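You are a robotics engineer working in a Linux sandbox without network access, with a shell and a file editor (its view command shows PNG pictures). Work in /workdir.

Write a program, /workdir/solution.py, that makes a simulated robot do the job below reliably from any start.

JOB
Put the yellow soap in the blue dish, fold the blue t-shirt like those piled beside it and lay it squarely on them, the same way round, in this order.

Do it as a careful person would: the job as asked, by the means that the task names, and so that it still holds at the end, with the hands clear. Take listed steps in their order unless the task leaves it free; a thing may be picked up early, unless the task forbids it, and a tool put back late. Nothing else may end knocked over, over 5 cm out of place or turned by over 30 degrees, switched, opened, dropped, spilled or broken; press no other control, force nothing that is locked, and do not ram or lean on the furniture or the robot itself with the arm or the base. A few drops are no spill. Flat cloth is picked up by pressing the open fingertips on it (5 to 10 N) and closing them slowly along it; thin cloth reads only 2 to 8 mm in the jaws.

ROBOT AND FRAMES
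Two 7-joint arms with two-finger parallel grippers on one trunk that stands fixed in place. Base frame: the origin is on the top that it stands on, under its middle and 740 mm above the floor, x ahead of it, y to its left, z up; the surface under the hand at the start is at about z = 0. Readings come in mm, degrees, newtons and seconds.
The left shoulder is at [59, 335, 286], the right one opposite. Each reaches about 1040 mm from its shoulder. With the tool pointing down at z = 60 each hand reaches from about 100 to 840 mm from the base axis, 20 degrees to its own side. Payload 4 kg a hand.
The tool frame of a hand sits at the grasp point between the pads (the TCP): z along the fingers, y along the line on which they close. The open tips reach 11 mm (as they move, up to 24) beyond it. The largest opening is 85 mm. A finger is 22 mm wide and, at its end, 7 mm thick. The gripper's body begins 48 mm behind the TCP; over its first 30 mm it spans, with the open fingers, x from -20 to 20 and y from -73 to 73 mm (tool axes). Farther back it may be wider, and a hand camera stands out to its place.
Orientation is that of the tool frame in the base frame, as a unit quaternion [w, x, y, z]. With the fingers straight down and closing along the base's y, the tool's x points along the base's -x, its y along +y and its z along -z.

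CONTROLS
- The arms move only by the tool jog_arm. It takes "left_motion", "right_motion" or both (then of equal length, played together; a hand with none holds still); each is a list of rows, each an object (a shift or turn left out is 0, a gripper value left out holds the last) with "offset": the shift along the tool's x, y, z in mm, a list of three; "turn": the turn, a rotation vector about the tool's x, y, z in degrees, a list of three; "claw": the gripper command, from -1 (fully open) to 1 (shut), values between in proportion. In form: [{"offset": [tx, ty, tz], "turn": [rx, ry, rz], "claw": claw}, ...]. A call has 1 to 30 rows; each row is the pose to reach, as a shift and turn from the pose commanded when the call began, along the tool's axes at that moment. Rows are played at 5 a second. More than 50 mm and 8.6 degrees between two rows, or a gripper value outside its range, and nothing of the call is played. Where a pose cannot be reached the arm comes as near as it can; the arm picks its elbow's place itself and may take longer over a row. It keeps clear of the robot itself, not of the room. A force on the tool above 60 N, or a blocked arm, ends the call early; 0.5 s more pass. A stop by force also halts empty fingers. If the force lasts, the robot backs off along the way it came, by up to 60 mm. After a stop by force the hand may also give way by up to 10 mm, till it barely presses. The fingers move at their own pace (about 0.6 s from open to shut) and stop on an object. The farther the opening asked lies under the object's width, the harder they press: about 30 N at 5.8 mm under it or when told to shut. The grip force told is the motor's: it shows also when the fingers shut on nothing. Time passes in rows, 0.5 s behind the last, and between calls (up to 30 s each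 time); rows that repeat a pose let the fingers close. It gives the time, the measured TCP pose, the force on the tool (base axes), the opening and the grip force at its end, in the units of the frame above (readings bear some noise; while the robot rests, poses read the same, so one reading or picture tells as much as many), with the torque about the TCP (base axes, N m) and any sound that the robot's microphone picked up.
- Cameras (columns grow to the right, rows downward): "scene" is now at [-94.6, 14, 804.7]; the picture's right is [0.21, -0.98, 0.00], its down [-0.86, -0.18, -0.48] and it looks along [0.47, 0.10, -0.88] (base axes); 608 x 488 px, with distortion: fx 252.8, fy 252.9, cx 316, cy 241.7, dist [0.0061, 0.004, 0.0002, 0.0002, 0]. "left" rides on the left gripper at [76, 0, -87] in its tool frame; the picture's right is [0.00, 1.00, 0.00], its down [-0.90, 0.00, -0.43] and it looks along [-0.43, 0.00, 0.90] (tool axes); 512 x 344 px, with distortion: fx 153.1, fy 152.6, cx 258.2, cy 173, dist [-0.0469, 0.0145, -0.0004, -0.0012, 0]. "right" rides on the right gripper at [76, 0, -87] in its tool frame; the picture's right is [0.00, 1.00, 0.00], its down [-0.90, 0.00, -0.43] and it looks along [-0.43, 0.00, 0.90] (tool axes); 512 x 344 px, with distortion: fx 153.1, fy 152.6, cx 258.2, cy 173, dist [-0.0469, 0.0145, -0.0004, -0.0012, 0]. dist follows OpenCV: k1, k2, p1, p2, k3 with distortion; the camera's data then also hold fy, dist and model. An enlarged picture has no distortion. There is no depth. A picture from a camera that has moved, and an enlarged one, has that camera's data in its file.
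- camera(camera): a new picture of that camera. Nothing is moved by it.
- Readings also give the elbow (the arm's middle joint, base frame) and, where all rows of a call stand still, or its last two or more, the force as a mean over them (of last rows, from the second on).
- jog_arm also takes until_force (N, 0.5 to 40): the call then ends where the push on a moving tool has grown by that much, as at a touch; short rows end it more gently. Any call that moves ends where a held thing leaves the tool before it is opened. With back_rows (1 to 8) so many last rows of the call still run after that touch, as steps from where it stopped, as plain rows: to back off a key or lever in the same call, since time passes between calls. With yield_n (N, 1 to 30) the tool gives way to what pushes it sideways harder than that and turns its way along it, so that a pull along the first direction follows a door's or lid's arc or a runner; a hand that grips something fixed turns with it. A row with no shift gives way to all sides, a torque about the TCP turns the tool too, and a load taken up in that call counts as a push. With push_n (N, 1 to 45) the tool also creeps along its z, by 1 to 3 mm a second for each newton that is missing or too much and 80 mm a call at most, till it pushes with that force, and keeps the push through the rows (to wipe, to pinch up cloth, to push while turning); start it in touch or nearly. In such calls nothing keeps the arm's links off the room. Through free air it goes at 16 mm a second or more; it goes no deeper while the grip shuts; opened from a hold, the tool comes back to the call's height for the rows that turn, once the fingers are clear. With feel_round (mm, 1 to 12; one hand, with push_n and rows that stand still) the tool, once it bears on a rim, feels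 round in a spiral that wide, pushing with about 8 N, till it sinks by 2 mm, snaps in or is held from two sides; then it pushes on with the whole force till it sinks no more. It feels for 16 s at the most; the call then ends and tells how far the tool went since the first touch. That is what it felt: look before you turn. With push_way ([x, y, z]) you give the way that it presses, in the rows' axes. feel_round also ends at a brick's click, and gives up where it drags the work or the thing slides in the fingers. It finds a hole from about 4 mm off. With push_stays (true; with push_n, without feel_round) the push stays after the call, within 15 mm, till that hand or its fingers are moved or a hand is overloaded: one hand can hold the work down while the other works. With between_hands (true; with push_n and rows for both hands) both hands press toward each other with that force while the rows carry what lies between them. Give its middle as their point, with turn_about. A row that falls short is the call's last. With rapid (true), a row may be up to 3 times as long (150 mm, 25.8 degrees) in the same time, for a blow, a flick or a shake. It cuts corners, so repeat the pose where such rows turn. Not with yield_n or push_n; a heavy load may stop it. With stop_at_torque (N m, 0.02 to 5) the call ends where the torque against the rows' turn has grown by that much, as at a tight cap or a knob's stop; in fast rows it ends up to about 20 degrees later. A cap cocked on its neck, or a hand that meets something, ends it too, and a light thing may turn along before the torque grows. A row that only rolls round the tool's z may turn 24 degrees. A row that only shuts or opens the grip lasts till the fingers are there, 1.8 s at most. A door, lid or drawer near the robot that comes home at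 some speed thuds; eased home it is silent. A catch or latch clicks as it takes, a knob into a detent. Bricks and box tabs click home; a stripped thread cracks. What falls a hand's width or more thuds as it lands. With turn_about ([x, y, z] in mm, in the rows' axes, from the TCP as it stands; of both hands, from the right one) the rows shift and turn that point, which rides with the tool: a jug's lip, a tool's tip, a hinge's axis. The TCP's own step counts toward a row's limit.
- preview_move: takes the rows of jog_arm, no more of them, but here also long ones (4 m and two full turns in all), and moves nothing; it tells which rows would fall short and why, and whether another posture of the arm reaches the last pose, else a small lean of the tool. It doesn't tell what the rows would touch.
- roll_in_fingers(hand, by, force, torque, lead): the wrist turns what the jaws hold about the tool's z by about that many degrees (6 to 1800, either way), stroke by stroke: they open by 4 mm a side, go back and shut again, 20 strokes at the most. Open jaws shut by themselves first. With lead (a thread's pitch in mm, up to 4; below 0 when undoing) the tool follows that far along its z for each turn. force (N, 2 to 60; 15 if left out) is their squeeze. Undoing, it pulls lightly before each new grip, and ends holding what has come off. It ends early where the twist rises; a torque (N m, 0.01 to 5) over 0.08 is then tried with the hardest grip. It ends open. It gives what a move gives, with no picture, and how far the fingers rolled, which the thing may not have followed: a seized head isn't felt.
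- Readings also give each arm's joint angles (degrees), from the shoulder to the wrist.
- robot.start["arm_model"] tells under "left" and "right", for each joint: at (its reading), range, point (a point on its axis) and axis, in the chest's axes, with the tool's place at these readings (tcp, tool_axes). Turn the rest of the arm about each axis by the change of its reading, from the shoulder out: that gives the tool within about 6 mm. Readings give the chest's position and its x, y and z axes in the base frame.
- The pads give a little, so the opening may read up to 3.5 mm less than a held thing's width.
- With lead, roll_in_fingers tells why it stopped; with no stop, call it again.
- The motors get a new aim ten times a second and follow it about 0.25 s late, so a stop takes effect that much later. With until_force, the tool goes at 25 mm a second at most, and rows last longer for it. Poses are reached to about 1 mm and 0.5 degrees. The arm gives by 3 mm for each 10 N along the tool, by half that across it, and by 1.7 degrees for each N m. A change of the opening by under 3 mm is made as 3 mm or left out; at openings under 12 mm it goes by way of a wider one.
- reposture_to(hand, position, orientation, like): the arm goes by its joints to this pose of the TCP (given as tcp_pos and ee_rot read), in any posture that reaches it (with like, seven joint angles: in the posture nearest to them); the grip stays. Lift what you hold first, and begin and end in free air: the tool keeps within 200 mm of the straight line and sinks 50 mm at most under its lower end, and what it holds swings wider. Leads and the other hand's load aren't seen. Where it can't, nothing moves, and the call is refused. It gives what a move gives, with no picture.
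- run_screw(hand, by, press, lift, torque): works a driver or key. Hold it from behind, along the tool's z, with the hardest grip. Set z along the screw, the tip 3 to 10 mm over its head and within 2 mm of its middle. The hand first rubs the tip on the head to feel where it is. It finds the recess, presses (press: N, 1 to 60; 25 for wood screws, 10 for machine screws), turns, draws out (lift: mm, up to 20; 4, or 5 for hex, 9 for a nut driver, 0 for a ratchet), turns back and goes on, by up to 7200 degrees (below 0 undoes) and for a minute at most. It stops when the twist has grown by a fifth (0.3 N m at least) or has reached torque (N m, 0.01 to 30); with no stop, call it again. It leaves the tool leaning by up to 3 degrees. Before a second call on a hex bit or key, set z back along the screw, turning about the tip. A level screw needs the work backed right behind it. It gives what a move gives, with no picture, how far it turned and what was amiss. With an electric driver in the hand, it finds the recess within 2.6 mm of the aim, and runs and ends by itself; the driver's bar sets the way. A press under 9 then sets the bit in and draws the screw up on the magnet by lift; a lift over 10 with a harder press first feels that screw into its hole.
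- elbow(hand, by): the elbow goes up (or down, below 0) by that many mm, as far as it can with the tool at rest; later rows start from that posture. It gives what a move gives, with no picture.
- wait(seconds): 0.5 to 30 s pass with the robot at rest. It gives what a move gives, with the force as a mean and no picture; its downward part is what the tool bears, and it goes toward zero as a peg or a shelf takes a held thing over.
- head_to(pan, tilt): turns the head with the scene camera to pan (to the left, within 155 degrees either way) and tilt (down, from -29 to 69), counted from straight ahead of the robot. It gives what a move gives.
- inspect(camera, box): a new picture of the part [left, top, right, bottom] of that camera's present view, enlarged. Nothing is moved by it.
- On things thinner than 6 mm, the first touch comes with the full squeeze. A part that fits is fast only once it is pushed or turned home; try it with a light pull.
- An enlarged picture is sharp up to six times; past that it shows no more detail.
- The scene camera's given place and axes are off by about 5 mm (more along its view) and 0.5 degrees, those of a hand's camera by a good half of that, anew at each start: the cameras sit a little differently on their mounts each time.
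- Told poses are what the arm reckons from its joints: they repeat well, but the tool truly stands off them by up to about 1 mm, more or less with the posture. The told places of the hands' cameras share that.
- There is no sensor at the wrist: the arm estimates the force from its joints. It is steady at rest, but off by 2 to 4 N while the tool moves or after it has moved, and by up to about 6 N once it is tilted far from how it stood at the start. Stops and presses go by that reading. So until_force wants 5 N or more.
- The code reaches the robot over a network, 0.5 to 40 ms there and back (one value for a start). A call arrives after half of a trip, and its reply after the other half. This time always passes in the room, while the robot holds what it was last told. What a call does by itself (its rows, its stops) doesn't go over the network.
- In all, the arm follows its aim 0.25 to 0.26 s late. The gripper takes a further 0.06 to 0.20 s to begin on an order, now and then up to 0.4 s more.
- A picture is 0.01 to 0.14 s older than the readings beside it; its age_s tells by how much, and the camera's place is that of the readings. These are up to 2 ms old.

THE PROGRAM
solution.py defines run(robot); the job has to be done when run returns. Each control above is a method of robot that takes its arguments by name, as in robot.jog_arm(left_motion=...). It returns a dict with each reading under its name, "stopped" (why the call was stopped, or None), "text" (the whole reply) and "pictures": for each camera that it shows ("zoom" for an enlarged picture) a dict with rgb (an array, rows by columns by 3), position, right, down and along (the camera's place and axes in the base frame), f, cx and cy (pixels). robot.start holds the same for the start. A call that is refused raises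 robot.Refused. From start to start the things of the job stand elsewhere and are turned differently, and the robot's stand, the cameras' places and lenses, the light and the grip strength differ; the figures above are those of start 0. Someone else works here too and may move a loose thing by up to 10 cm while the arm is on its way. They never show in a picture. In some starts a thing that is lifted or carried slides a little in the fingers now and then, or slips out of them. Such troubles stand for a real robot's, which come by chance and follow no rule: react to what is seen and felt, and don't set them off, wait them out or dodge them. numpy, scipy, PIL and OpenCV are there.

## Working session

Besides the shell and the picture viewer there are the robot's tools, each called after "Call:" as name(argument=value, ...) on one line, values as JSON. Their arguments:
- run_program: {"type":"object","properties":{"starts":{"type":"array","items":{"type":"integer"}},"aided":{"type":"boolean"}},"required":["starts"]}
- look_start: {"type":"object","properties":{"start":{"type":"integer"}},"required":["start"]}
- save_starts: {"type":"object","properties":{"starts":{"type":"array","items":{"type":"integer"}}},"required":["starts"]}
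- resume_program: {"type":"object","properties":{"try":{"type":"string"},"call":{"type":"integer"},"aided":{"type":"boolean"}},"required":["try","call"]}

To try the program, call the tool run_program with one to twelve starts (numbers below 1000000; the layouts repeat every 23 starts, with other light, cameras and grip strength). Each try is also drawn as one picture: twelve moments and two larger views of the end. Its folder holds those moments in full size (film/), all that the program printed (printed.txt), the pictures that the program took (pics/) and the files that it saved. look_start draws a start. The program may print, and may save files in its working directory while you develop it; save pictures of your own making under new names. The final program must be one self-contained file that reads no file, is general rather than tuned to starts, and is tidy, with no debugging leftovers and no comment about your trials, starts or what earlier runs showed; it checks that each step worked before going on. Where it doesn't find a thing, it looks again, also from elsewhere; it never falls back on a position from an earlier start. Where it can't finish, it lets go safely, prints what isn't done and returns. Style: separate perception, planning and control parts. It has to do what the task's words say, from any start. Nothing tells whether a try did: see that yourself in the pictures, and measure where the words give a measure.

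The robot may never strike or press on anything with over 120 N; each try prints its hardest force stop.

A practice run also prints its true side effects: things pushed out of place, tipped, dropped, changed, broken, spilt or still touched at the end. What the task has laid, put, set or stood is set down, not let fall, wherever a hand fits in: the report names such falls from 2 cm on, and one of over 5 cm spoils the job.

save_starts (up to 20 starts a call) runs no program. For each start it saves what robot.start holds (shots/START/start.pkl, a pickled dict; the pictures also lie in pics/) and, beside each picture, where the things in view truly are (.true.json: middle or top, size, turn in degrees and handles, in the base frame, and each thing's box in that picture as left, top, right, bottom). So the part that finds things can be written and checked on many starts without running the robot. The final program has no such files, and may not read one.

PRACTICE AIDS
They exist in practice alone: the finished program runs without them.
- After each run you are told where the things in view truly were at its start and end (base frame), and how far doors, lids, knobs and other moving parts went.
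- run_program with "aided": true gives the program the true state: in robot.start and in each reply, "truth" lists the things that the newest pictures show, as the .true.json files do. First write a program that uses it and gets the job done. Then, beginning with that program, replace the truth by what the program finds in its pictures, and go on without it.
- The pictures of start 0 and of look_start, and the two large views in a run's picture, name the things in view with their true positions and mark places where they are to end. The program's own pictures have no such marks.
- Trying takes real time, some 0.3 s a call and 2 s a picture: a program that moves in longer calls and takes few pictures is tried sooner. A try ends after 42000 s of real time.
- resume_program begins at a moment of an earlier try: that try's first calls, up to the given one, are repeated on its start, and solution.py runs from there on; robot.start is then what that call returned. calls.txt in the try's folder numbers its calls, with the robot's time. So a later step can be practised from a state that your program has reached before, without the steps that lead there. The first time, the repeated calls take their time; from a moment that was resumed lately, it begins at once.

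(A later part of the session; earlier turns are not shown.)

```bash
cd /workdir; cat src/e_control.py src/f_job.py
```

```text
# ======================================================================== control

MAX_ROWS = 30
POSTURE_TOLERANCE = 6.0
PINCH_PRESS, TURN_PRESS = 7.0, 10.0
OUT_OF_REACH = 'a pose was out of reach'


class Rig:
    """The robot's controls, in terms of poses in the base frame."""

    def __init__(self, robot):
        self.robot, self.readings = robot, robot.start
        self.arms = {hand: Arm(robot.start, hand) for hand in HANDS}
        self.camera_errors = {}

    def pose(self, hand):
        w, x, y, z = self.readings[hand + '_ee_rot']
        return Pose(np.array(self.readings[hand + '_tcp_pos'], float), Rotation.from_quat([x, y, z, w]))

    def poses(self):
        return {hand: self.pose(hand) for hand in HANDS}

    def joints(self):
        return {hand: np.array(self.readings[hand + '_joint angles'], float) for hand in HANDS}

    def opening(self, hand):
        return self.readings[hand + '_grip_width']

    def view(self, hand, height):
        """What this hand's camera sees now, as a top view of the plane at this height."""
        balls = [ball for other, joints in self.joints().items()
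                 for ball in list(zip(self.arms[other].balls(joints), BALL_RADII))[:20 if other == hand else None]]
        picture = self.robot.camera(camera=hand)['pictures'][hand]
        error = self.pose(hand).rotation.apply(self.camera_errors.get(hand, np.zeros(3)))
        return TopView({**picture, 'position': picture['position'] - error}, balls, height)

    def overview(self, height):
        """What the head's camera sees now, as a top view of the plane at this height."""
        return TopView(self.robot.camera(camera='scene')['pictures']['scene'], [], height, WHOLE_PICTURE)

    def row(self, hand, goal):
        start = self.pose(hand)
        back = start.rotation.inv()
        row = {'offset': back.apply(goal.position - start.position).tolist(),
               'turn': (back * goal.rotation).as_rotvec(degrees=True).tolist()}
        if goal.opening is not None:
            row['claw'] = float(np.clip(1 - 2 * goal.opening / FULL_OPENING, -1, 1))
        return row

    def move(self, paths, step=45.0, **options):
        """Take the hands along their paths together. Gives why they were stopped, or None."""
        rows = in_steps(self.poses(), paths, step)
        while count := len(next(iter(rows.values()))):
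            count = math.ceil(count / math.ceil(count / MAX_ROWS))
            motions = {hand + '_motion': [self.row(hand, pose) for pose in rows[hand][:count]] for hand in rows}
            self.readings = self.robot.jog_arm(**motions, **options)
            if self.readings['stopped']:
                return self.readings['stopped']
            miss = max(np.linalg.norm(self.pose(hand).position - rows[hand][count - 1].position) for hand in rows)
            if miss > 20 and 'push_n' not in options:
                return OUT_OF_REACH
            rows = in_steps(self.poses(), {hand: rows[hand][count:] for hand in rows}, 49.0, 8.5)
        return None

    def must_move(self, paths, step=45.0):
        if stopped := self.move(paths, step):
            raise Failure(stopped)

    def lift_clear(self):
        """Raise the hands that are low, straight up."""
        for _ in range(3):
            low = {hand: [pose.shifted((TRAVEL_HEIGHT - pose.position[2]) * UP)]
                   for hand, pose in self.poses().items() if pose.position[2] < TRAVEL_HEIGHT - 15}
            if low:
                self.move(low)

    def take_posture(self, hand, pose, joints):
        if np.abs(self.joints()[hand] - joints).max() > POSTURE_TOLERANCE:
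            x, y, z, w = pose.rotation.as_quat().tolist()
            with contextlib.suppress(self.robot.Refused):
                self.readings = self.robot.reposture_to(hand=hand, position=pose.position.tolist(),
                                                        orientation=[w, x, y, z], like=joints.tolist())

    def travel(self, hand, trip, sweep):
        """Take one hand through the air to the start of its sweep. Tells whether it is ready to follow it."""
        now, goal = self.pose(hand), sweep.path[0]
        if np.linalg.norm(now.position - goal.position) > 3 or now.angle_to(goal) > 2:
            self.take_posture(hand, trip.path[0], trip.joints[0])
            self.move({hand: trip.path + [goal]}, 49.0)
        self.take_posture(hand, goal, sweep.joints[0])
        ahead = self.arms[hand].sweep(self.joints()[hand], sweep.path)
        return (np.linalg.norm(self.pose(hand).position - goal.position) < 8
                and ahead is not None and ahead.room > min(sweep.room - SAFE_ROOM, 0))

    def approach(self, paths, may_flip=True):
        """Bring the hands to the starts of their paths, a hand without one to rest."""
        count = len(next(iter(paths.values())))
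        paths = {hand: paths.get(hand) or [rest_pose(self.arms[hand])] * count for hand in HANDS}
        self.lift_clear()
        sweeps, room = choose_postures(self.arms, self.joints(), paths, may_flip)
        if room < -10:
            raise Failure('the arms cannot reach there')
        for attempt in range(3):
            trips, way = choose_trips(self.arms, self.joints(), self.poses(), sweeps)
            if attempt or way < min(SAFE_ROOM, room - 5):
                self.withdraw()
                trips, _ = choose_trips(self.arms, self.joints(), self.poses(), sweeps)
            if all(self.travel(hand, trip, sweeps[hand]) for hand, trip in trips.items()):
                return
        raise Failure('the arms found no way there')

    def withdraw(self):
        """Take both hands to their places of rest."""
        self.lift_clear()
        paths = {hand: [rest_pose(self.arms[hand])] for hand in HANDS}
        sweeps, _ = choose_postures(self.arms, self.joints(), paths, may_flip=False)
        if sweeps is None:
            raise Failure('the arms cannot reach their places of rest')
        for hand, trip in choose_trips(self.arms, self.joints(), self.poses(), sweeps)[0].items():
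            self.travel(hand, trip, sweeps[hand])

    def look(self, hand, spot, distance, height, facing=None):
        """A top view of the plane at this height, from this far above the spot."""
        self.approach({hand: [camera_pose(self.arms[hand], spot, height + distance, facing)]}, may_flip=False)
        return self.view(hand, height)

    def feel_down(self, hand, depth, step=4.0):
        """Lower the hand by this much at most. Tells whether it met something."""
        return self.move({hand: [self.pose(hand).shifted(-depth * UP)]}, step, until_force=6) is not None

    def let_go(self, hands=HANDS, opening=60.0):
        """Open the fingers where they are, and go up."""
        self.move({hand: [self.pose(hand).shifted(0, max(opening, self.opening(hand)))] * 2 for hand in hands})
        self.lift_clear()

    def set_down(self):
        """Lower whatever a hand still holds until it rests, and let go of it."""
        holding = [hand for hand in HANDS if self.opening(hand) > 1.0 and self.readings[hand + '_finger_force'] > 1.5]
        if holding:
            depth = min(self.pose(hand).position[2] for hand in holding) - 30
            self.move({hand: [self.pose(hand).shifted(-max(depth, 0) * UP)] for hand in holding}, 5.0, until_force=6)
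            self.let_go(holding)

    def stage(self, paths, name):
        """The poses of this stage of a move of cloth, with the fingers in the order in which they are now."""
        stages = {hand: getattr(path, name) for hand, path in paths.items()}
        return {hand: [pose.flipped() for pose in poses] if poses[0].angle_to(self.pose(hand)) > 90 else poses
                for hand, poses in stages.items()}

    def holds_cloth(self, hand):
        return 1.0 < self.opening(hand) < 25.0

    def reach_cloth(self, paths):
        """Bring the fingertips down on the cloth."""
        self.approach({hand: path.outline() for hand, path in paths.items()})
        self.must_move(self.stage(paths, 'reach'), 30.0)

    def take_cloth(self, paths):
        """Pinch the cloth and lift it a little. Unless every hand then has a good hold, all let go again."""
        self.move(self.stage(paths, 'pinch'), push_n=PINCH_PRESS)
        if all(map(self.holds_cloth, paths)):
            self.carry(self.stage(paths, 'lift'))
        if all(map(self.holds_cloth, paths)):
            return True
        self.let_go(paths)
        return False

    def put_cloth(self, paths):
        self.carry(self.stage(paths, 'carry'))
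        if any(map(self.holds_cloth, paths)):
            self.move(self.stage(paths, 'release'), 25.0)
        else:
            self.let_go(paths)

    def move_cloth(self, paths):
        self.reach_cloth(paths)
        if self.take_cloth(paths):
            self.put_cloth(paths)

    def carry(self, paths):
        """Follow the paths for as long as a hand holds the cloth, leaving out poses that cannot be reached."""
        while stopped := self.move(paths, 35.0):
            holding = [hand for hand in paths if self.holds_cloth(hand)]
            if not holding:
                return
            if len(holding) == len(paths) and stopped != OUT_OF_REACH:
                raise Failure(stopped)
            done = 1 + np.argmin([np.linalg.norm(pose.position - self.pose(holding[0]).position)
                                  for pose in paths[holding[0]]])
            if done == len(paths[holding[0]]):
                return
            paths = {hand: path[done:] for hand, path in paths.items()}

    def slide_cloth(self, paths):
        """Press the open fingertips on the cloth, and take it along over the table."""
        self.reach_cloth(paths)
        self.move(self.stage(paths, 'carry'), push_n=TURN_PRESS)
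        self.lift_clear()


# ======================================================================== the job

LOOKOUTS = ((340, 470), (320, 0), (340, -470), (180, 640), (430, 230), (430, -230), (180, -640))
LOOKOUT_HEIGHT, LOOKING_REACH, PILE_DISTANCE = 500.0, 520.0, 350.0
LARGEST_CAMERA_ERROR = 15.0
TRIES = 4


def hand_for(spot):
    return 'left' if spot[1] > 180 else 'right'


class Job:
    def __init__(self, robot):
        self.rig = Rig(robot)
        self.survey = []
        self.pile = self.cloth = self.shirt_yaw = self.hem_line = None

    # ------------------------------------------------------------ looking

    def leads(self, find, height, hint):
        """Places worth a close look: the hint, then what pictures from high up show, the earlier ones first."""
        if hint is not None:
            yield hint
        fresh = (self.look_out(np.array([*spot, 0.0])) for spot in LOOKOUTS)
        for view in itertools.chain(list(self.survey), fresh):
            if sighting := find(view.at(height)):
                yield sighting.box.origin

    def look_out(self, spot):
        self.survey.insert(0, self.rig.look(hand_for(spot), spot, LOOKOUT_HEIGHT, 0.0))
        return self.survey[0]

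    def viewer(self, spot):
        """The hand to look at the spot with: the one whose camera is calibrated, if it can get there."""
        return next((hand for hand in self.rig.camera_errors
                     if np.linalg.norm(flat(spot - self.rig.arms[hand].shoulder)) < LOOKING_REACH), hand_for(spot))

    def locate(self, name, find, height, distance, hint=None, facing=None):
        """See the whole thing from right above it."""
        for spot in self.leads(find, height, hint):
            for attempt in range(3):
                try:
                    view = self.rig.look(self.viewer(spot), spot, distance * (1 + 0.07 * attempt), height, facing)
                except Failure:
                    break
                if (sighting := find(view)) is None:
                    break
                if sighting.patch.whole and np.linalg.norm(sighting.box.origin - flat(spot)) < 0.25 * distance:
                    return sighting
                spot = sighting.box.origin
        raise Failure(f'the {name} was not found')

    def locate_pile(self):
        height = self.pile.top if self.pile else PILE_GUESS
        sighting = self.locate('pile', find_pile, height - PILE_EDGE, PILE_DISTANCE, self.pile and self.pile.origin)
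        self.pile = replace(sighting.box, top=height)
        return sighting

    def locate_cloth(self, height, distance, hint=None, facing=0.0):
        self.cloth = self.locate('blue t-shirt', find_cloth, height, distance, hint, facing)
        return self.cloth.patch

    def measure_pile(self):
        """Find the pile, and feel how high it is."""
        sighting = self.locate_pile()
        hand, spot = hand_for(self.pile.origin), self.pile.point(0.2 * self.pile.length, 0)
        above = fingertip_pose(spot + (PILE_GUESS + 45) * UP, np.cross(spot - self.rig.arms[hand].shoulder, UP), 0)
        self.rig.approach({hand: [above.shifted(60 * UP), above]})
        self.rig.must_move({hand: [replace(self.rig.pose(hand), position=above.position)]})
        if not self.rig.feel_down(hand, PILE_GUESS + 40):
            raise Failure('the top of the pile was not felt')
        top = self.rig.pose(hand).position[2] - above.position[2] + PILE_GUESS + 45
        self.pile = replace((find_pile(sighting.view.at(top - PILE_EDGE)) or sighting).box, top=top)

    def calibrate_camera(self):
        """Two looks at the pile, the hand turned opposite ways, disagree by twice the error in the camera's place."""
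        spot, hand = self.pile.origin, hand_for(self.pile.origin)
        outward = azimuth(spot - self.rig.arms[hand].shoulder)
        with contextlib.suppress(Failure):
            first, second = (find_pile(self.rig.look(hand, spot, PILE_DISTANCE, self.pile.top - PILE_EDGE, facing))
                             for facing in (outward + 90, outward - 90))
            if first and second and first.patch.whole and second.patch.whole:
                error = (second.box.origin - first.box.origin) / 2
                if np.linalg.norm(error) < LARGEST_CAMERA_ERROR:
                    self.rig.camera_errors[hand] = self.rig.pose(hand).rotation.inv().apply(error)

    # ------------------------------------------------------------ the soap

    def put_soap_in_dish(self):
        self.measure_pile()
        self.calibrate_camera()
        dish_spot = soap_spot = None
        for _ in range(TRIES + 2):
            dish = self.locate('dish', find_dish, DISH_TOP, 210, dish_spot)
            if soap_lies_in(dish):
                return
            if nearby := find_soap(dish.view.at(SOAP_TOP)):
                soap_spot = nearby.box.origin
            soap = self.locate('soap', find_soap, SOAP_TOP, 200, soap_spot).box
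            dish_spot, soap_spot = dish.box.origin, soap.origin
            hand = hand_for(soap.origin)
            outward = azimuth(dish_spot - self.rig.arms[hand].shoulder)
            dish = dish.box.facing(outward + np.clip(wrap(azimuth(dish_spot - soap_spot) - outward), -45, 45))
            if soap := self.pick_soap(hand, soap.facing(outward + wrap(dish.yaw - outward) / 2), dish):
                self.place_soap(hand, soap, dish)
        raise Failure('the soap did not come to lie in the dish')

    def pick_soap(self, hand, soap, dish):
        """Gives where the bar lay, if it is now in the fingers."""
        rig = self.rig
        rig.approach({hand: [camera_pose(rig.arms[hand], soap.origin, 210, soap.yaw)]}, may_flip=False)
        rig.must_move({hand: [camera_pose(rig.arms[hand], soap.origin, 175, soap.yaw)] * 2})
        again = find_soap(rig.view(hand, SOAP_TOP))
        if again is None or not again.patch.whole or abs(wrap(again.box.yaw - soap.yaw, 180)) > 30:
            return None
        soap = again.box.facing(soap.yaw)
        opening = min(soap.width + (12 if dish.outside(soap.origin) < 10 else 24), FULL_OPENING)
        rig.must_move({hand: [replace(soap_hold(soap, height, soap.width), opening=opening) for height in (70, 48)]})
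        rig.feel_down(hand, 48 - SOAP_GRIP_HEIGHT)
        rig.move({hand: [rig.pose(hand).shifted(0, 0)] * 2})
        if not 0.5 * soap.width < rig.opening(hand) < soap.width + 8:
            rig.let_go([hand], opening)
            return None
        return soap

    def place_soap(self, hand, soap, dish):
        """Carry the bar low, see that the dish is still there, and feel the bar down into it, or else back."""
        rig, width = self.rig, self.rig.opening(hand)
        gripped = rig.pose(hand).position[2] - soap_hold(soap, 0, width).position[2]
        high = gripped + soap_lift(soap, dish, self.pile)
        short_of_dish = soap_hold(dish, high, width).shifted(-(CAMERA_OFFSET[0] + 5) * dish.along)
        if not rig.move({hand: [soap_hold(soap, high, width), short_of_dish, short_of_dish]}, 30.0):
            goal = dish if dish_is_at(rig.view(hand, DISH_TOP), dish) else soap
            rig.move({hand: [soap_hold(goal, high, width), soap_hold(goal, gripped + 32, width)]}, 25.0)
        if rig.opening(hand) > width - 10:
            rig.feel_down(hand, rig.pose(hand).position[2] - soap_hold(dish, 2, width).position[2], 3.0)
        rig.let_go([hand], width + 9)

    # ------------------------------------------------------------ the shirt

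    def fold_shirt(self):
        self.fold_sides()
        self.fold_hem()

    def fold_sides(self):
        """Fold both sides in, to the pile's width. The first fold also draws the shirt in between the arms."""
        outline = self.locate_cloth(3, 540).outline
        yaw = mirror_axis(outline)
        left, right = (side_edge(outline, Frame(np.zeros(3), yaw), side) for side in (1, -1))
        body = Frame((left.origin + right.origin) / 2, left.yaw + wrap(right.yaw - left.yaw) / 2)
        self.shirt_yaw, self.hem_line = body.yaw, body.origin[0]
        neck = body.point(body.local(outline)[:, 0].min(), 0)
        first = -1 if neck[1] > 0 else 1
        width = self.pile.width - SPREAD
        self.fold_side(first, body.local(left.origin)[1] + width / 2, first * 10 - neck[1])
        self.fold_side(-first, width, 0.0)

    def fold_side(self, side, width, drag):
        """Fold this side in so that this width remains, having drawn the shirt to the left by `drag`."""
        def edge_on(which):
            edge = side_edge(self.cloth.patch.outline, Frame(np.zeros(3), self.shirt_yaw), which)
            return Frame(edge.point(-self.pile.length, 0), edge.yaw)

        near, far = edge_on(side), edge_on(-side)
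        remaining, skew = side * width, wrap(near.yaw - far.yaw)
        goal = far.origin[1] + drag
        for _ in range(TRIES):
            outline, far = self.cloth.patch.outline, edge_on(-side)
            shift = np.array([0, goal - far.origin[1] if drag else 0, 0])
            corner, cuff = find_hem_corner(outline, self.shirt_yaw, side), find_cuff(outline, self.shirt_yaw, side)
            paths = plan_side_fold(corner, cuff, Frame(far.point(0, remaining), far.yaw + skew), side, shift)
            if not paths:
                return
            self.rig.move_cloth(paths)
            self.locate_cloth(6, 540, far.point(0, remaining / 2) + shift)
        raise Failure('a side of the shirt did not stay folded')

    def fold_hem(self):
        """Fold the strip in half. The head's camera tells how it swings as it is drawn ahead, before the fold."""
        for _ in range(TRIES):
            strip, outline = fit_box(self.cloth.patch, self.shirt_yaw), self.cloth.patch.outline
            paths = plan_hem_fold(strip, outline)
            self.rig.reach_cloth(paths)
            before = self.rig.overview(8)
            if self.rig.take_cloth(paths):
                self.rig.put_cloth(plan_hem_fold(strip, outline, find_swing(before, self.rig.overview(8), strip)))
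            outline = self.locate_cloth(12, 380, strip.point(-strip.length / 8, 0)).outline
            self.shirt_yaw = strip.yaw
            if np.ptp(strip.local(outline)[:, 0]) < 1.4 * self.pile.length:
                return
        raise Failure('the hem did not stay folded')

    def pile_shirt(self):
        self.turn_packet()
        pile = self.lay_packet()
        if fault := find_fault(self.cloth, pile):
            raise Failure(fault)

    def turn_packet(self):
        """Turn the folded shirt on the table, so that its folded edge faces the robot."""
        hand = OTHER[hand_for(self.pile.origin)]
        packet = fit_packet(self.cloth.patch, self.shirt_yaw)
        goal = np.array([self.hem_line - packet.length / 2 - 10, 100 * np.sign(self.pile.origin[1]), 0])
        angle = -SIDE[hand] * 180 - packet.yaw
        for _ in range(TRIES):
            self.rig.slide_cloth({hand: plan_turn(packet, goal, angle)})
            packet = fit_packet(self.locate_cloth(12, 380, goal), -0.1 * angle)
            angle, self.shirt_yaw = -packet.yaw, packet.yaw
            if abs(angle) < 15 and np.linalg.norm(packet.origin - goal) < 40:
                return
        raise Failure('the folded shirt could not be turned')

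    def lay_packet(self):
        """Take the folded shirt over to the pile. Gives the last sighting of the bare pile."""
        for _ in range(TRIES):
            pile = self.locate_pile()
            packet, outline = fit_packet(self.cloth.patch, self.shirt_yaw), self.cloth.patch.outline
            self.rig.move_cloth({hand: plan_lay(self.rig.arms, hand, packet, outline, self.pile) for hand in HANDS})
            self.locate_cloth(self.pile.top + 16, 330, self.pile.origin, facing=None)
            if self.pile.outside(self.cloth.box.origin) < 0:
                return pile
            left_behind = fit_packet(self.locate_cloth(12, 380, packet.origin), packet.yaw)
            if np.linalg.norm(left_behind.origin - packet.origin) > 50:
                raise Failure('the folded shirt slipped out on the way')
        raise Failure('the folded shirt could not be gripped')


def run(robot):
    job = Job(robot)
    steps = [('putting the soap in the dish', job.put_soap_in_dish), ('folding the t-shirt', job.fold_shirt),
             ('laying the t-shirt squarely on the pile', job.pile_shirt)]
    try:
        while steps:
            steps[0][1]()
            steps.pop(0)
    except (Failure, robot.Refused) as why:
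        print(f"Not done: {', '.join(name for name, _ in steps)} ({why}).")
    finally:
        for tidy_up in (job.rig.set_down, job.rig.withdraw):
            with contextlib.suppress(Failure, robot.Refused):
                tidy_up()
```

```bash
cd /workdir; cat dev/log.py dev/o_v9.py; ls runs; cat dev/chk2.py dev/fin.py
```

```text
# ---- practice overlay: logging
import time, pickle, builtins, traceback, os
T0 = time.time(); _LOG = open('log.txt', 'w', buffering=1); TRUTH = {}; STATE = {'n': 0}
def log(*a): builtins.print(*a, file=_LOG)
def rr(x): return np.round(np.asarray(x, float)).astype(int).tolist()
class Spy:
    def __init__(s, r): s.r = r; s.start = r.start; s.Refused = r.Refused
    def __getattr__(s, k):
        def call(**kw):
            STATE['n'] += 1
            try: rep = getattr(s.r, k)(**kw)
            except s.r.Refused as e:
                log(STATE['n'], k, 'REFUSED', e); raise
            for t in rep.get('truth') or []: TRUTH[t['name']] = t
            if 'clock' in rep and k != 'camera':
                hs = [h for h in HANDS if h + '_motion' in kw or kw.get('hand') == h]
                log(STATE['n'], k[:3], f"t={rep['clock']} real={time.time()-T0:.0f}", *[f"{h[0].upper()}{rr(rep[h+'_tcp_pos'])} F{rr(rep[h+'_wrist_force'])} w={rep[h+'_grip_width']} g={rep[h+'_finger_force']}" for h in hs], f"E{round(rep['left_elbow'][0])}",
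                    *[x for x in kw if 'motion' not in x and k == 'jog_arm'], rep['stopped'] or '', *[l for l in rep['text'].split('\n') if 'reach' in l or 'short' in l or 'would' in l or 'ound' in l])
            return rep
        return call
_locate = Job.locate
def locate(self, name, *a, **k):
    s = _locate(self, name, *a, **k); b = s.box
    t = TRUTH.get({'pile': 'folded red t-shirt', 'dish': 'blue dish', 'soap': 'yellow soap'}.get(name, name))
    log('SEEN', name, rr(b.origin[:2]), rr([b.yaw, b.length, b.width]), 'truth', t and {k: (rr(v) if not isinstance(v, str) else v) for k, v in t.items() if k != 'name' and not isinstance(v, dict)})
    if 't-shirt' in name:
        STATE['v'] = STATE.get('v', 0) + 1
        pickle.dump({'picture': s.view.picture, 'balls': s.view.balls, 'height': s.view.height, 'truth': dict(TRUTH), 'box': (b.origin, b.yaw)}, open(f'cloth{STATE["v"]}.pkl', 'wb'))
    return s
Job.locate = locate
def which(robot):
    for s in range(20):
        if np.allclose(pickle.load(open(f'/workdir/shots/{s}/start.pkl', 'rb'))['left_tcp_pos'], robot.start['left_tcp_pos'], atol=1): return s
def snap(rig, name, cam='scene'):
    if 'Fake' in type(rig.robot.r).__name__: return
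    p = rig.robot.camera(camera=cam)['pictures'][cam]; cv2.imwrite(f'v_{name}.png', p['rgb'][:, :, ::-1])
def zoom_at(rig, name, point, half=60, cam='scene'):
    if 'Fake' in type(rig.robot.r).__name__: return
    p = rig.robot.start['pictures'][cam]; d = point - np.array(p['position'])
    c = p['cx'] + p['f'] * (d @ p['right']) / (d @ p['along']); r = p['cy'] + p['f'] * (d @ p['down']) / (d @ p['along'])
    p = rig.robot.inspect(camera=cam, box=[max(int(c - half), 0), max(int(r - half), 0), int(c + half), int(r + half)])['pictures']['zoom']; cv2.imwrite(f'v_{name}.png', p['rgb'][:, :, ::-1])
def tips(rig): return {h: p.position + 24 * p.rotation.apply(UP) for h, p in rig.poses().items()}
def sample(rig, name, frame=None):
    T = tips(rig); mid = (T['left'] + T['right']) / 2
    zoom_at(rig, name, mid - 100 * UP, 80); t = TRUTH.get('blue t-shirt')
    F = frame or Frame(mid, azimuth(T['left'] - T['right']) - 90)
    if t and 'neck' in t: log('SAMPLE', name, rig.readings['clock'], 'tips', *[rr([*F.local(T[h]), T[h][2]]) for h in HANDS], 'neck', rr([*F.local(np.array(t['neck'])), t['neck'][2]]), 'own', *[rr([*F.local(np.array(q)), q[2]]) for q in t['own_corners']])
_fs = find_swing
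def find_swing(before, after, strip):
    a = _fs(before, after, strip); log('SWING', round(a, 2), 'neck shift', round(-math.radians(a) * 445, 1))
    pickle.dump((before.picture, after.picture, (strip.origin, strip.yaw, strip.length, strip.width), dict(TRUTH)), open('swing.pkl', 'wb')); return a
_ps = Job.pile_shirt
def pile_shirt(self):
    try: _ps(self)
    except Failure as e: log('FAULT', e); raise
Job.pile_shirt = pile_shirt
_cc = Job.calibrate_camera
def calibrate_camera(self):
    _cc(self); log('CAL', {h: np.round(e, 1).tolist() for h, e in self.rig.camera_errors.items()})
Job.calibrate_camera = calibrate_camera
TABLE = {}
for ks, v in (((17, 13, 0), (1.5, 28)), ((10, 5, 3), (1.5, 34)), ((18, 12, 16), (3.0, 28)), ((4, 8, 19), (3.0, 34))):
    for k in ks: TABLE[k] = dict(SHOULDER_TAPER=v[0], PACKET_LEAN=float(v[1]))
_run = run
def run(robot):
    v = TABLE.get(which(robot), {}); globals().update(v); log('VARIANT', *v.values())
    try: _run(Spy(robot))
    except Exception: log(traceback.format_exc())
003_start0
004_start0
005_start0
006_start0
006_start1
006_start2
006_start3
007_start0
007_start1
007_start10
007_start11
007_start2
007_start3
007_start4
007_start5
007_start6
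007_start7
007_start8
007_start9
008_start2
009_start6
010_start0
010_start1
010_start10
010_start11
010_start2
010_start3
010_start4
010_start5
010_start6
010_start7
010_start8
010_start9
011_start12
011_start13
011_start14
011_start15
011_start16
011_start17
011_start18
011_start19
012_start0
012_start1
012_start10
012_start11
012_start2
012_start3
012_start4
012_start5
012_start6
012_start7
012_start8
012_start9
013_start0
013_start1
013_start10
013_start11
013_start2
013_start3
013_start4
013_start5
013_start6
013_start7
013_start8
013_start9
014_start6
015_start6
016_start0
016_start1
016_start10
016_start11
016_start2
016_start3
016_start4
016_start5
016_start6
016_start7
016_start8
016_start9
017_start10
017_start12
017_start13
017_start14
017_start15
017_start16
017_start17
017_start18
017_start19
017_start4
017_start5
017_start7
018_start10
018_start13
018_start14
018_start5
019_start0
019_start1
019_start10
019_start11
019_start13
019_start14
019_start19
019_start2
019_start3
019_start6
019_start8
019_start9
020_start1
020_start10
020_start12
020_start15
020_start16
020_start17
020_start18
020_start19
020_start3
020_start4
020_start5
020_start7
021_start0
021_start10
021_start11
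021_start13
021_start14
021_start16
021_start17
021_start19
021_start2
021_start5
021_start6
021_start8
022_start0
022_start10
022_start11
022_start12
022_start13
022_start14
022_start16
022_start17
022_start2
022_start5
022_start7
022_start8
023_start24
023_start26
023_start27
023_start28
023_start29
023_start31
023_start32
023_start33
023_start38
023_start39
023_start41
023_start42
024_start20
024_start21
024_start22
024_start46
024_start48
024_start51
024_start53
024_start57
024_start58
024_start59
024_start60
024_start63
025_start70
025_start72
025_start73
025_start75
025_start77
025_start78
025_start79
025_start84
025_start85
025_start86
025_start87
025_start88
026_start73
027_start35
027_start36
027_start49
027_start54
027_start62
027_start63
027_start65
027_start69
027_start73
027_start74
027_start79
027_start87
"""chk2.py RUN starts: find_fault on the saved pictures (works for unaided runs too)"""
import sys, glob, json, pickle
sys.path.insert(0,'/workdir/dev')
exec(open('/workdir/src/a_geometry.py').read()+open('/workdir/src/b_perception.py').read()+open('/workdir/dev/extra.py').read())
r=lambda x: np.round(x).astype(int).tolist()
def load(f):
    p=json.load(open(f[:-3]+'json')); p['rgb']=cv2.imread(f)[:,:,::-1].copy(); return p
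def last_views(run,s):
    fs=[f for f in sorted(glob.glob(f'/workdir/runs/{run}_start{s}/pics/*.png')) if f.endswith(('left.png','right.png')) and '/000_' not in f]
    shirt=find_cloth(TopView(load(fs[-1]),[],57))
    for f in fs[::-1][1:]:
        pile=find_pile(TopView(load(f),[],31))
        if pile and pile.patch.whole: return shirt,pile
if __name__=='__main__':
  for s in sys.argv[2:]:
    shirt,pile=last_views(sys.argv[1],s); b=fit_packet(shirt.patch,pile.box.yaw); o=shirt.patch.outline
    E=pile.box.extents(pile.patch.outline); low,high=pile.box.extents(o)-E
    print(s,'pile',r(E[1]-E[0]),'low',r(low),'high',r(high),'size',r(high-low),'fit',r([b.length,b.width]),r([b.length-pile.box.length,b.width-pile.box.width]),'yaw',r(b.yaw-pile.box.yaw),'stick',r(b.outside(o[b.local(o)[:,0]>-b.length/2]).max()),find_fault(shirt,pile))
"""fin.py RUN starts: the last picture of each try as a top view in the frame of the pile as last seen"""
import sys; sys.path.insert(0,'/workdir/dev')
from chk2 import last_views
from cl import *
ims=[]; size,rad=380,170
for s in sys.argv[2:]:
    shirt,pile=last_views(sys.argv[1],s); im,px=crop(shirt.view.picture,pile.box.origin,pile.box.yaw,57,rad,size/2/rad); im=cv2.resize(im,(size,size))
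    g=im.astype(np.float32); m=np.percentile(g[size//3:2*size//3,size//3:2*size//3,1],70); im=np.clip(255*(g/m*0.8)**1.6,0,255).astype(np.uint8)
    for q in pile.patch.outline[::4]: cv2.circle(im,px(np.r_[q,0]),0,(0,255,0),-1)
    cv2.putText(im,s,(2,14),0,.5,(255,255,0)); ims.append(im)
while len(ims)%4: ims.append(ims[0]*0)
cv2.imwrite('/workdir/dev/m.png',np.vstack([np.hstack(ims[i:i+4]) for i in range(0,len(ims),4)])[:,:,::-1])
```

```bash
cd /workdir; python dev/prof.py 027 2>&1 | tail -40; python dev/chk2.py 027 63 36 69 79 74 49 87 35 62 73 54 65; python dev/fin.py 027 63 36 69 79 74 49 87 35 62 73 54 65
```

```text
027  35 yaw -23 strip [178, 199, 199] table [202, 200, 189] slv [-68, 67] | pile [199, 205, 207] R 3 L 5 slv [-58, 41] hem [-76, 52] st [5, 2] n [-3, -4] off [-1, 1] len 242 fill 0.89 z 88 g 13 
027  36 yaw -30 strip [193, 205, 203] table [207, 204, 196] slv [-60, 70] | pile [204, 224, 233] R 9 L 20 slv [-49, 49] hem [-84, 74] st [6, 10] n [-6, -10] off [-3, -2] len 242 fill 0.86 z 78 g 16 
027  49 yaw -22 strip [186, 194, 194] table [198, 192, 190] slv [-67, 75] | pile [193, 209, 214] R 11 L 10 slv [-51, 55] hem [-63, 56] st [6, 3] n [0, 5] off [1, 3] len 239 fill 0.89 z 80 g 11 
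027  54 yaw  14 strip [184, 206, 203] table [209, 199, 189] slv [-60, 64] | pile [205, 206, 207] R -2 L 4 slv [-56, 57] hem [-68, 49] st [5, 3] n [3, 0] off [5, 2] len 244 fill 0.89 z 79 g 16 
027  62 yaw  -6 strip [174, 193, 203] table [201, 203, 198] slv [-58, 71] | pile [198, 212, 223] R 16 L 9 slv [-47, 54] hem [-73, 54] st [8, 5] n [5, 3] off [-3, -1] len 235 fill 0.88 z 80 g 14 
027  63 yaw  23 strip [184, 201, 203] table [201, 189, 178] slv [-58, 64] | pile [199, 197, 201] R 3 L -1 slv [-48, 67] hem [-36, 43] st [3, 1] n [0, -20] off [8, -8] len 244 fill 0.91 z 77 g 19 
027  65 yaw  15 strip [175, 184, 186] table [193, 195, 189] slv [-62, 95] | pile [188, 203, 205] R -2 L 19 slv [-57, 82] hem [-45, 71] st [4, 7] n [-18, -28] off [6, 0] len 238 fill 0.88 z 78 g 12 
027  69 yaw   5 strip [186, 201, 200] table [206, 197, 188] slv [-55, 63] | pile [198, 217, 222] R 1 L 22 slv [-42, 38] hem [-70, 70] st [3, 9] n [2, 9] off [-1, 5] len 240 fill 0.87 z 82 g 10 
027  73 yaw  -8 strip [177, 199, 197] table [202, 197, 191] slv [-62, 61] | pile [204, 204, 206] R -2 L 4 slv [-54, 61] hem [-55, 38] st [3, 3] n [-1, -3] off [5, 1] len 242 fill 0.90 z 78 g 19 
027  74 yaw  32 strip [184, 203, 201] table [209, 200, 188] slv [-54, 64] | pile [201, 201, 200] R -3 L 3 slv [-41, 43] hem [-58, 40] st [6, 4] n [2, -3] off [20, -3] len 239 fill 0.88 z 84 g 36 
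027  79 yaw   1 strip [178, 194, 204] table [199, 198, 191] slv [-54, 71] | pile [196, 207, 210] R 5 L 9 slv [-47, 59] hem [-57, 61] st [3, 5] n [-2, -5] off [3, -1] len 234 fill 0.89 z 82 g 14 
027  87 yaw  11 strip [188, 204, 203] table [205, 200, 192] slv [-60, 59] | pile [203, 213, 219] R 6 L 10 slv [-47, 45] hem [-54, 54] st [4, 4] n [-1, -5] off [4, -1] len 233 fill 0.91 z 81 g 14 
 mean strip [182, 199, 199] table [203, 198, 190] pile [199, 208, 212] [5, 7, 10]
63 pile [240, 218] low [-7, -7] high [10, -6] size [18, 1] fit [243, 198] [7, -14] yaw 6 stick 4 None
36 pile [242, 217] low [-10, -11] high [-2, 9] size [8, 20] fit [242, 220] [3, 6] yaw 3 stick 10 None
69 pile [237, 213] low [-8, 2] high [5, 13] size [13, 11] fit [240, 213] [7, 4] yaw 0 stick 9 None
79 pile [234, 214] low [-8, -1] high [0, -3] size [8, -2] fit [233, 205] [1, -5] yaw 1 stick 4 None
74 pile [236, 216] low [3, 1] high [24, -8] size [21, -9] fit [238, 199] [5, -12] yaw 3 stick 6 None
49 pile [239, 215] low [-8, 0] high [1, 0] size [9, -1] fit [239, 206] [3, -5] yaw 0 stick 6 None
87 pile [237, 216] low [-3, -6] high [3, -1] size [6, 6] fit [232, 212] [0, 2] yaw 2 stick 5 None
35 pile [235, 212] low [-11, -1] high [7, -3] size [18, -2] fit [241, 203] [10, -5] yaw 2 stick 5 None
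62 pile [236, 214] low [-9, -10] high [-2, 0] size [7, 10] fit [234, 211] [1, 2] yaw 0 stick 8 None
73 pile [237, 216] low [-5, 2] high [11, -2] size [16, -3] fit [242, 203] [9, -8] yaw 2 stick 3 None
54 pile [240, 217] low [-9, 2] high [9, -2] size [18, -4] fit [244, 204] [8, -9] yaw 3 stick 5 None
65 pile [236, 216] low [-8, 2] high [10, -6] size [18, -8] fit [238, 198] [5, -12] yaw 5 stick 8 None
```

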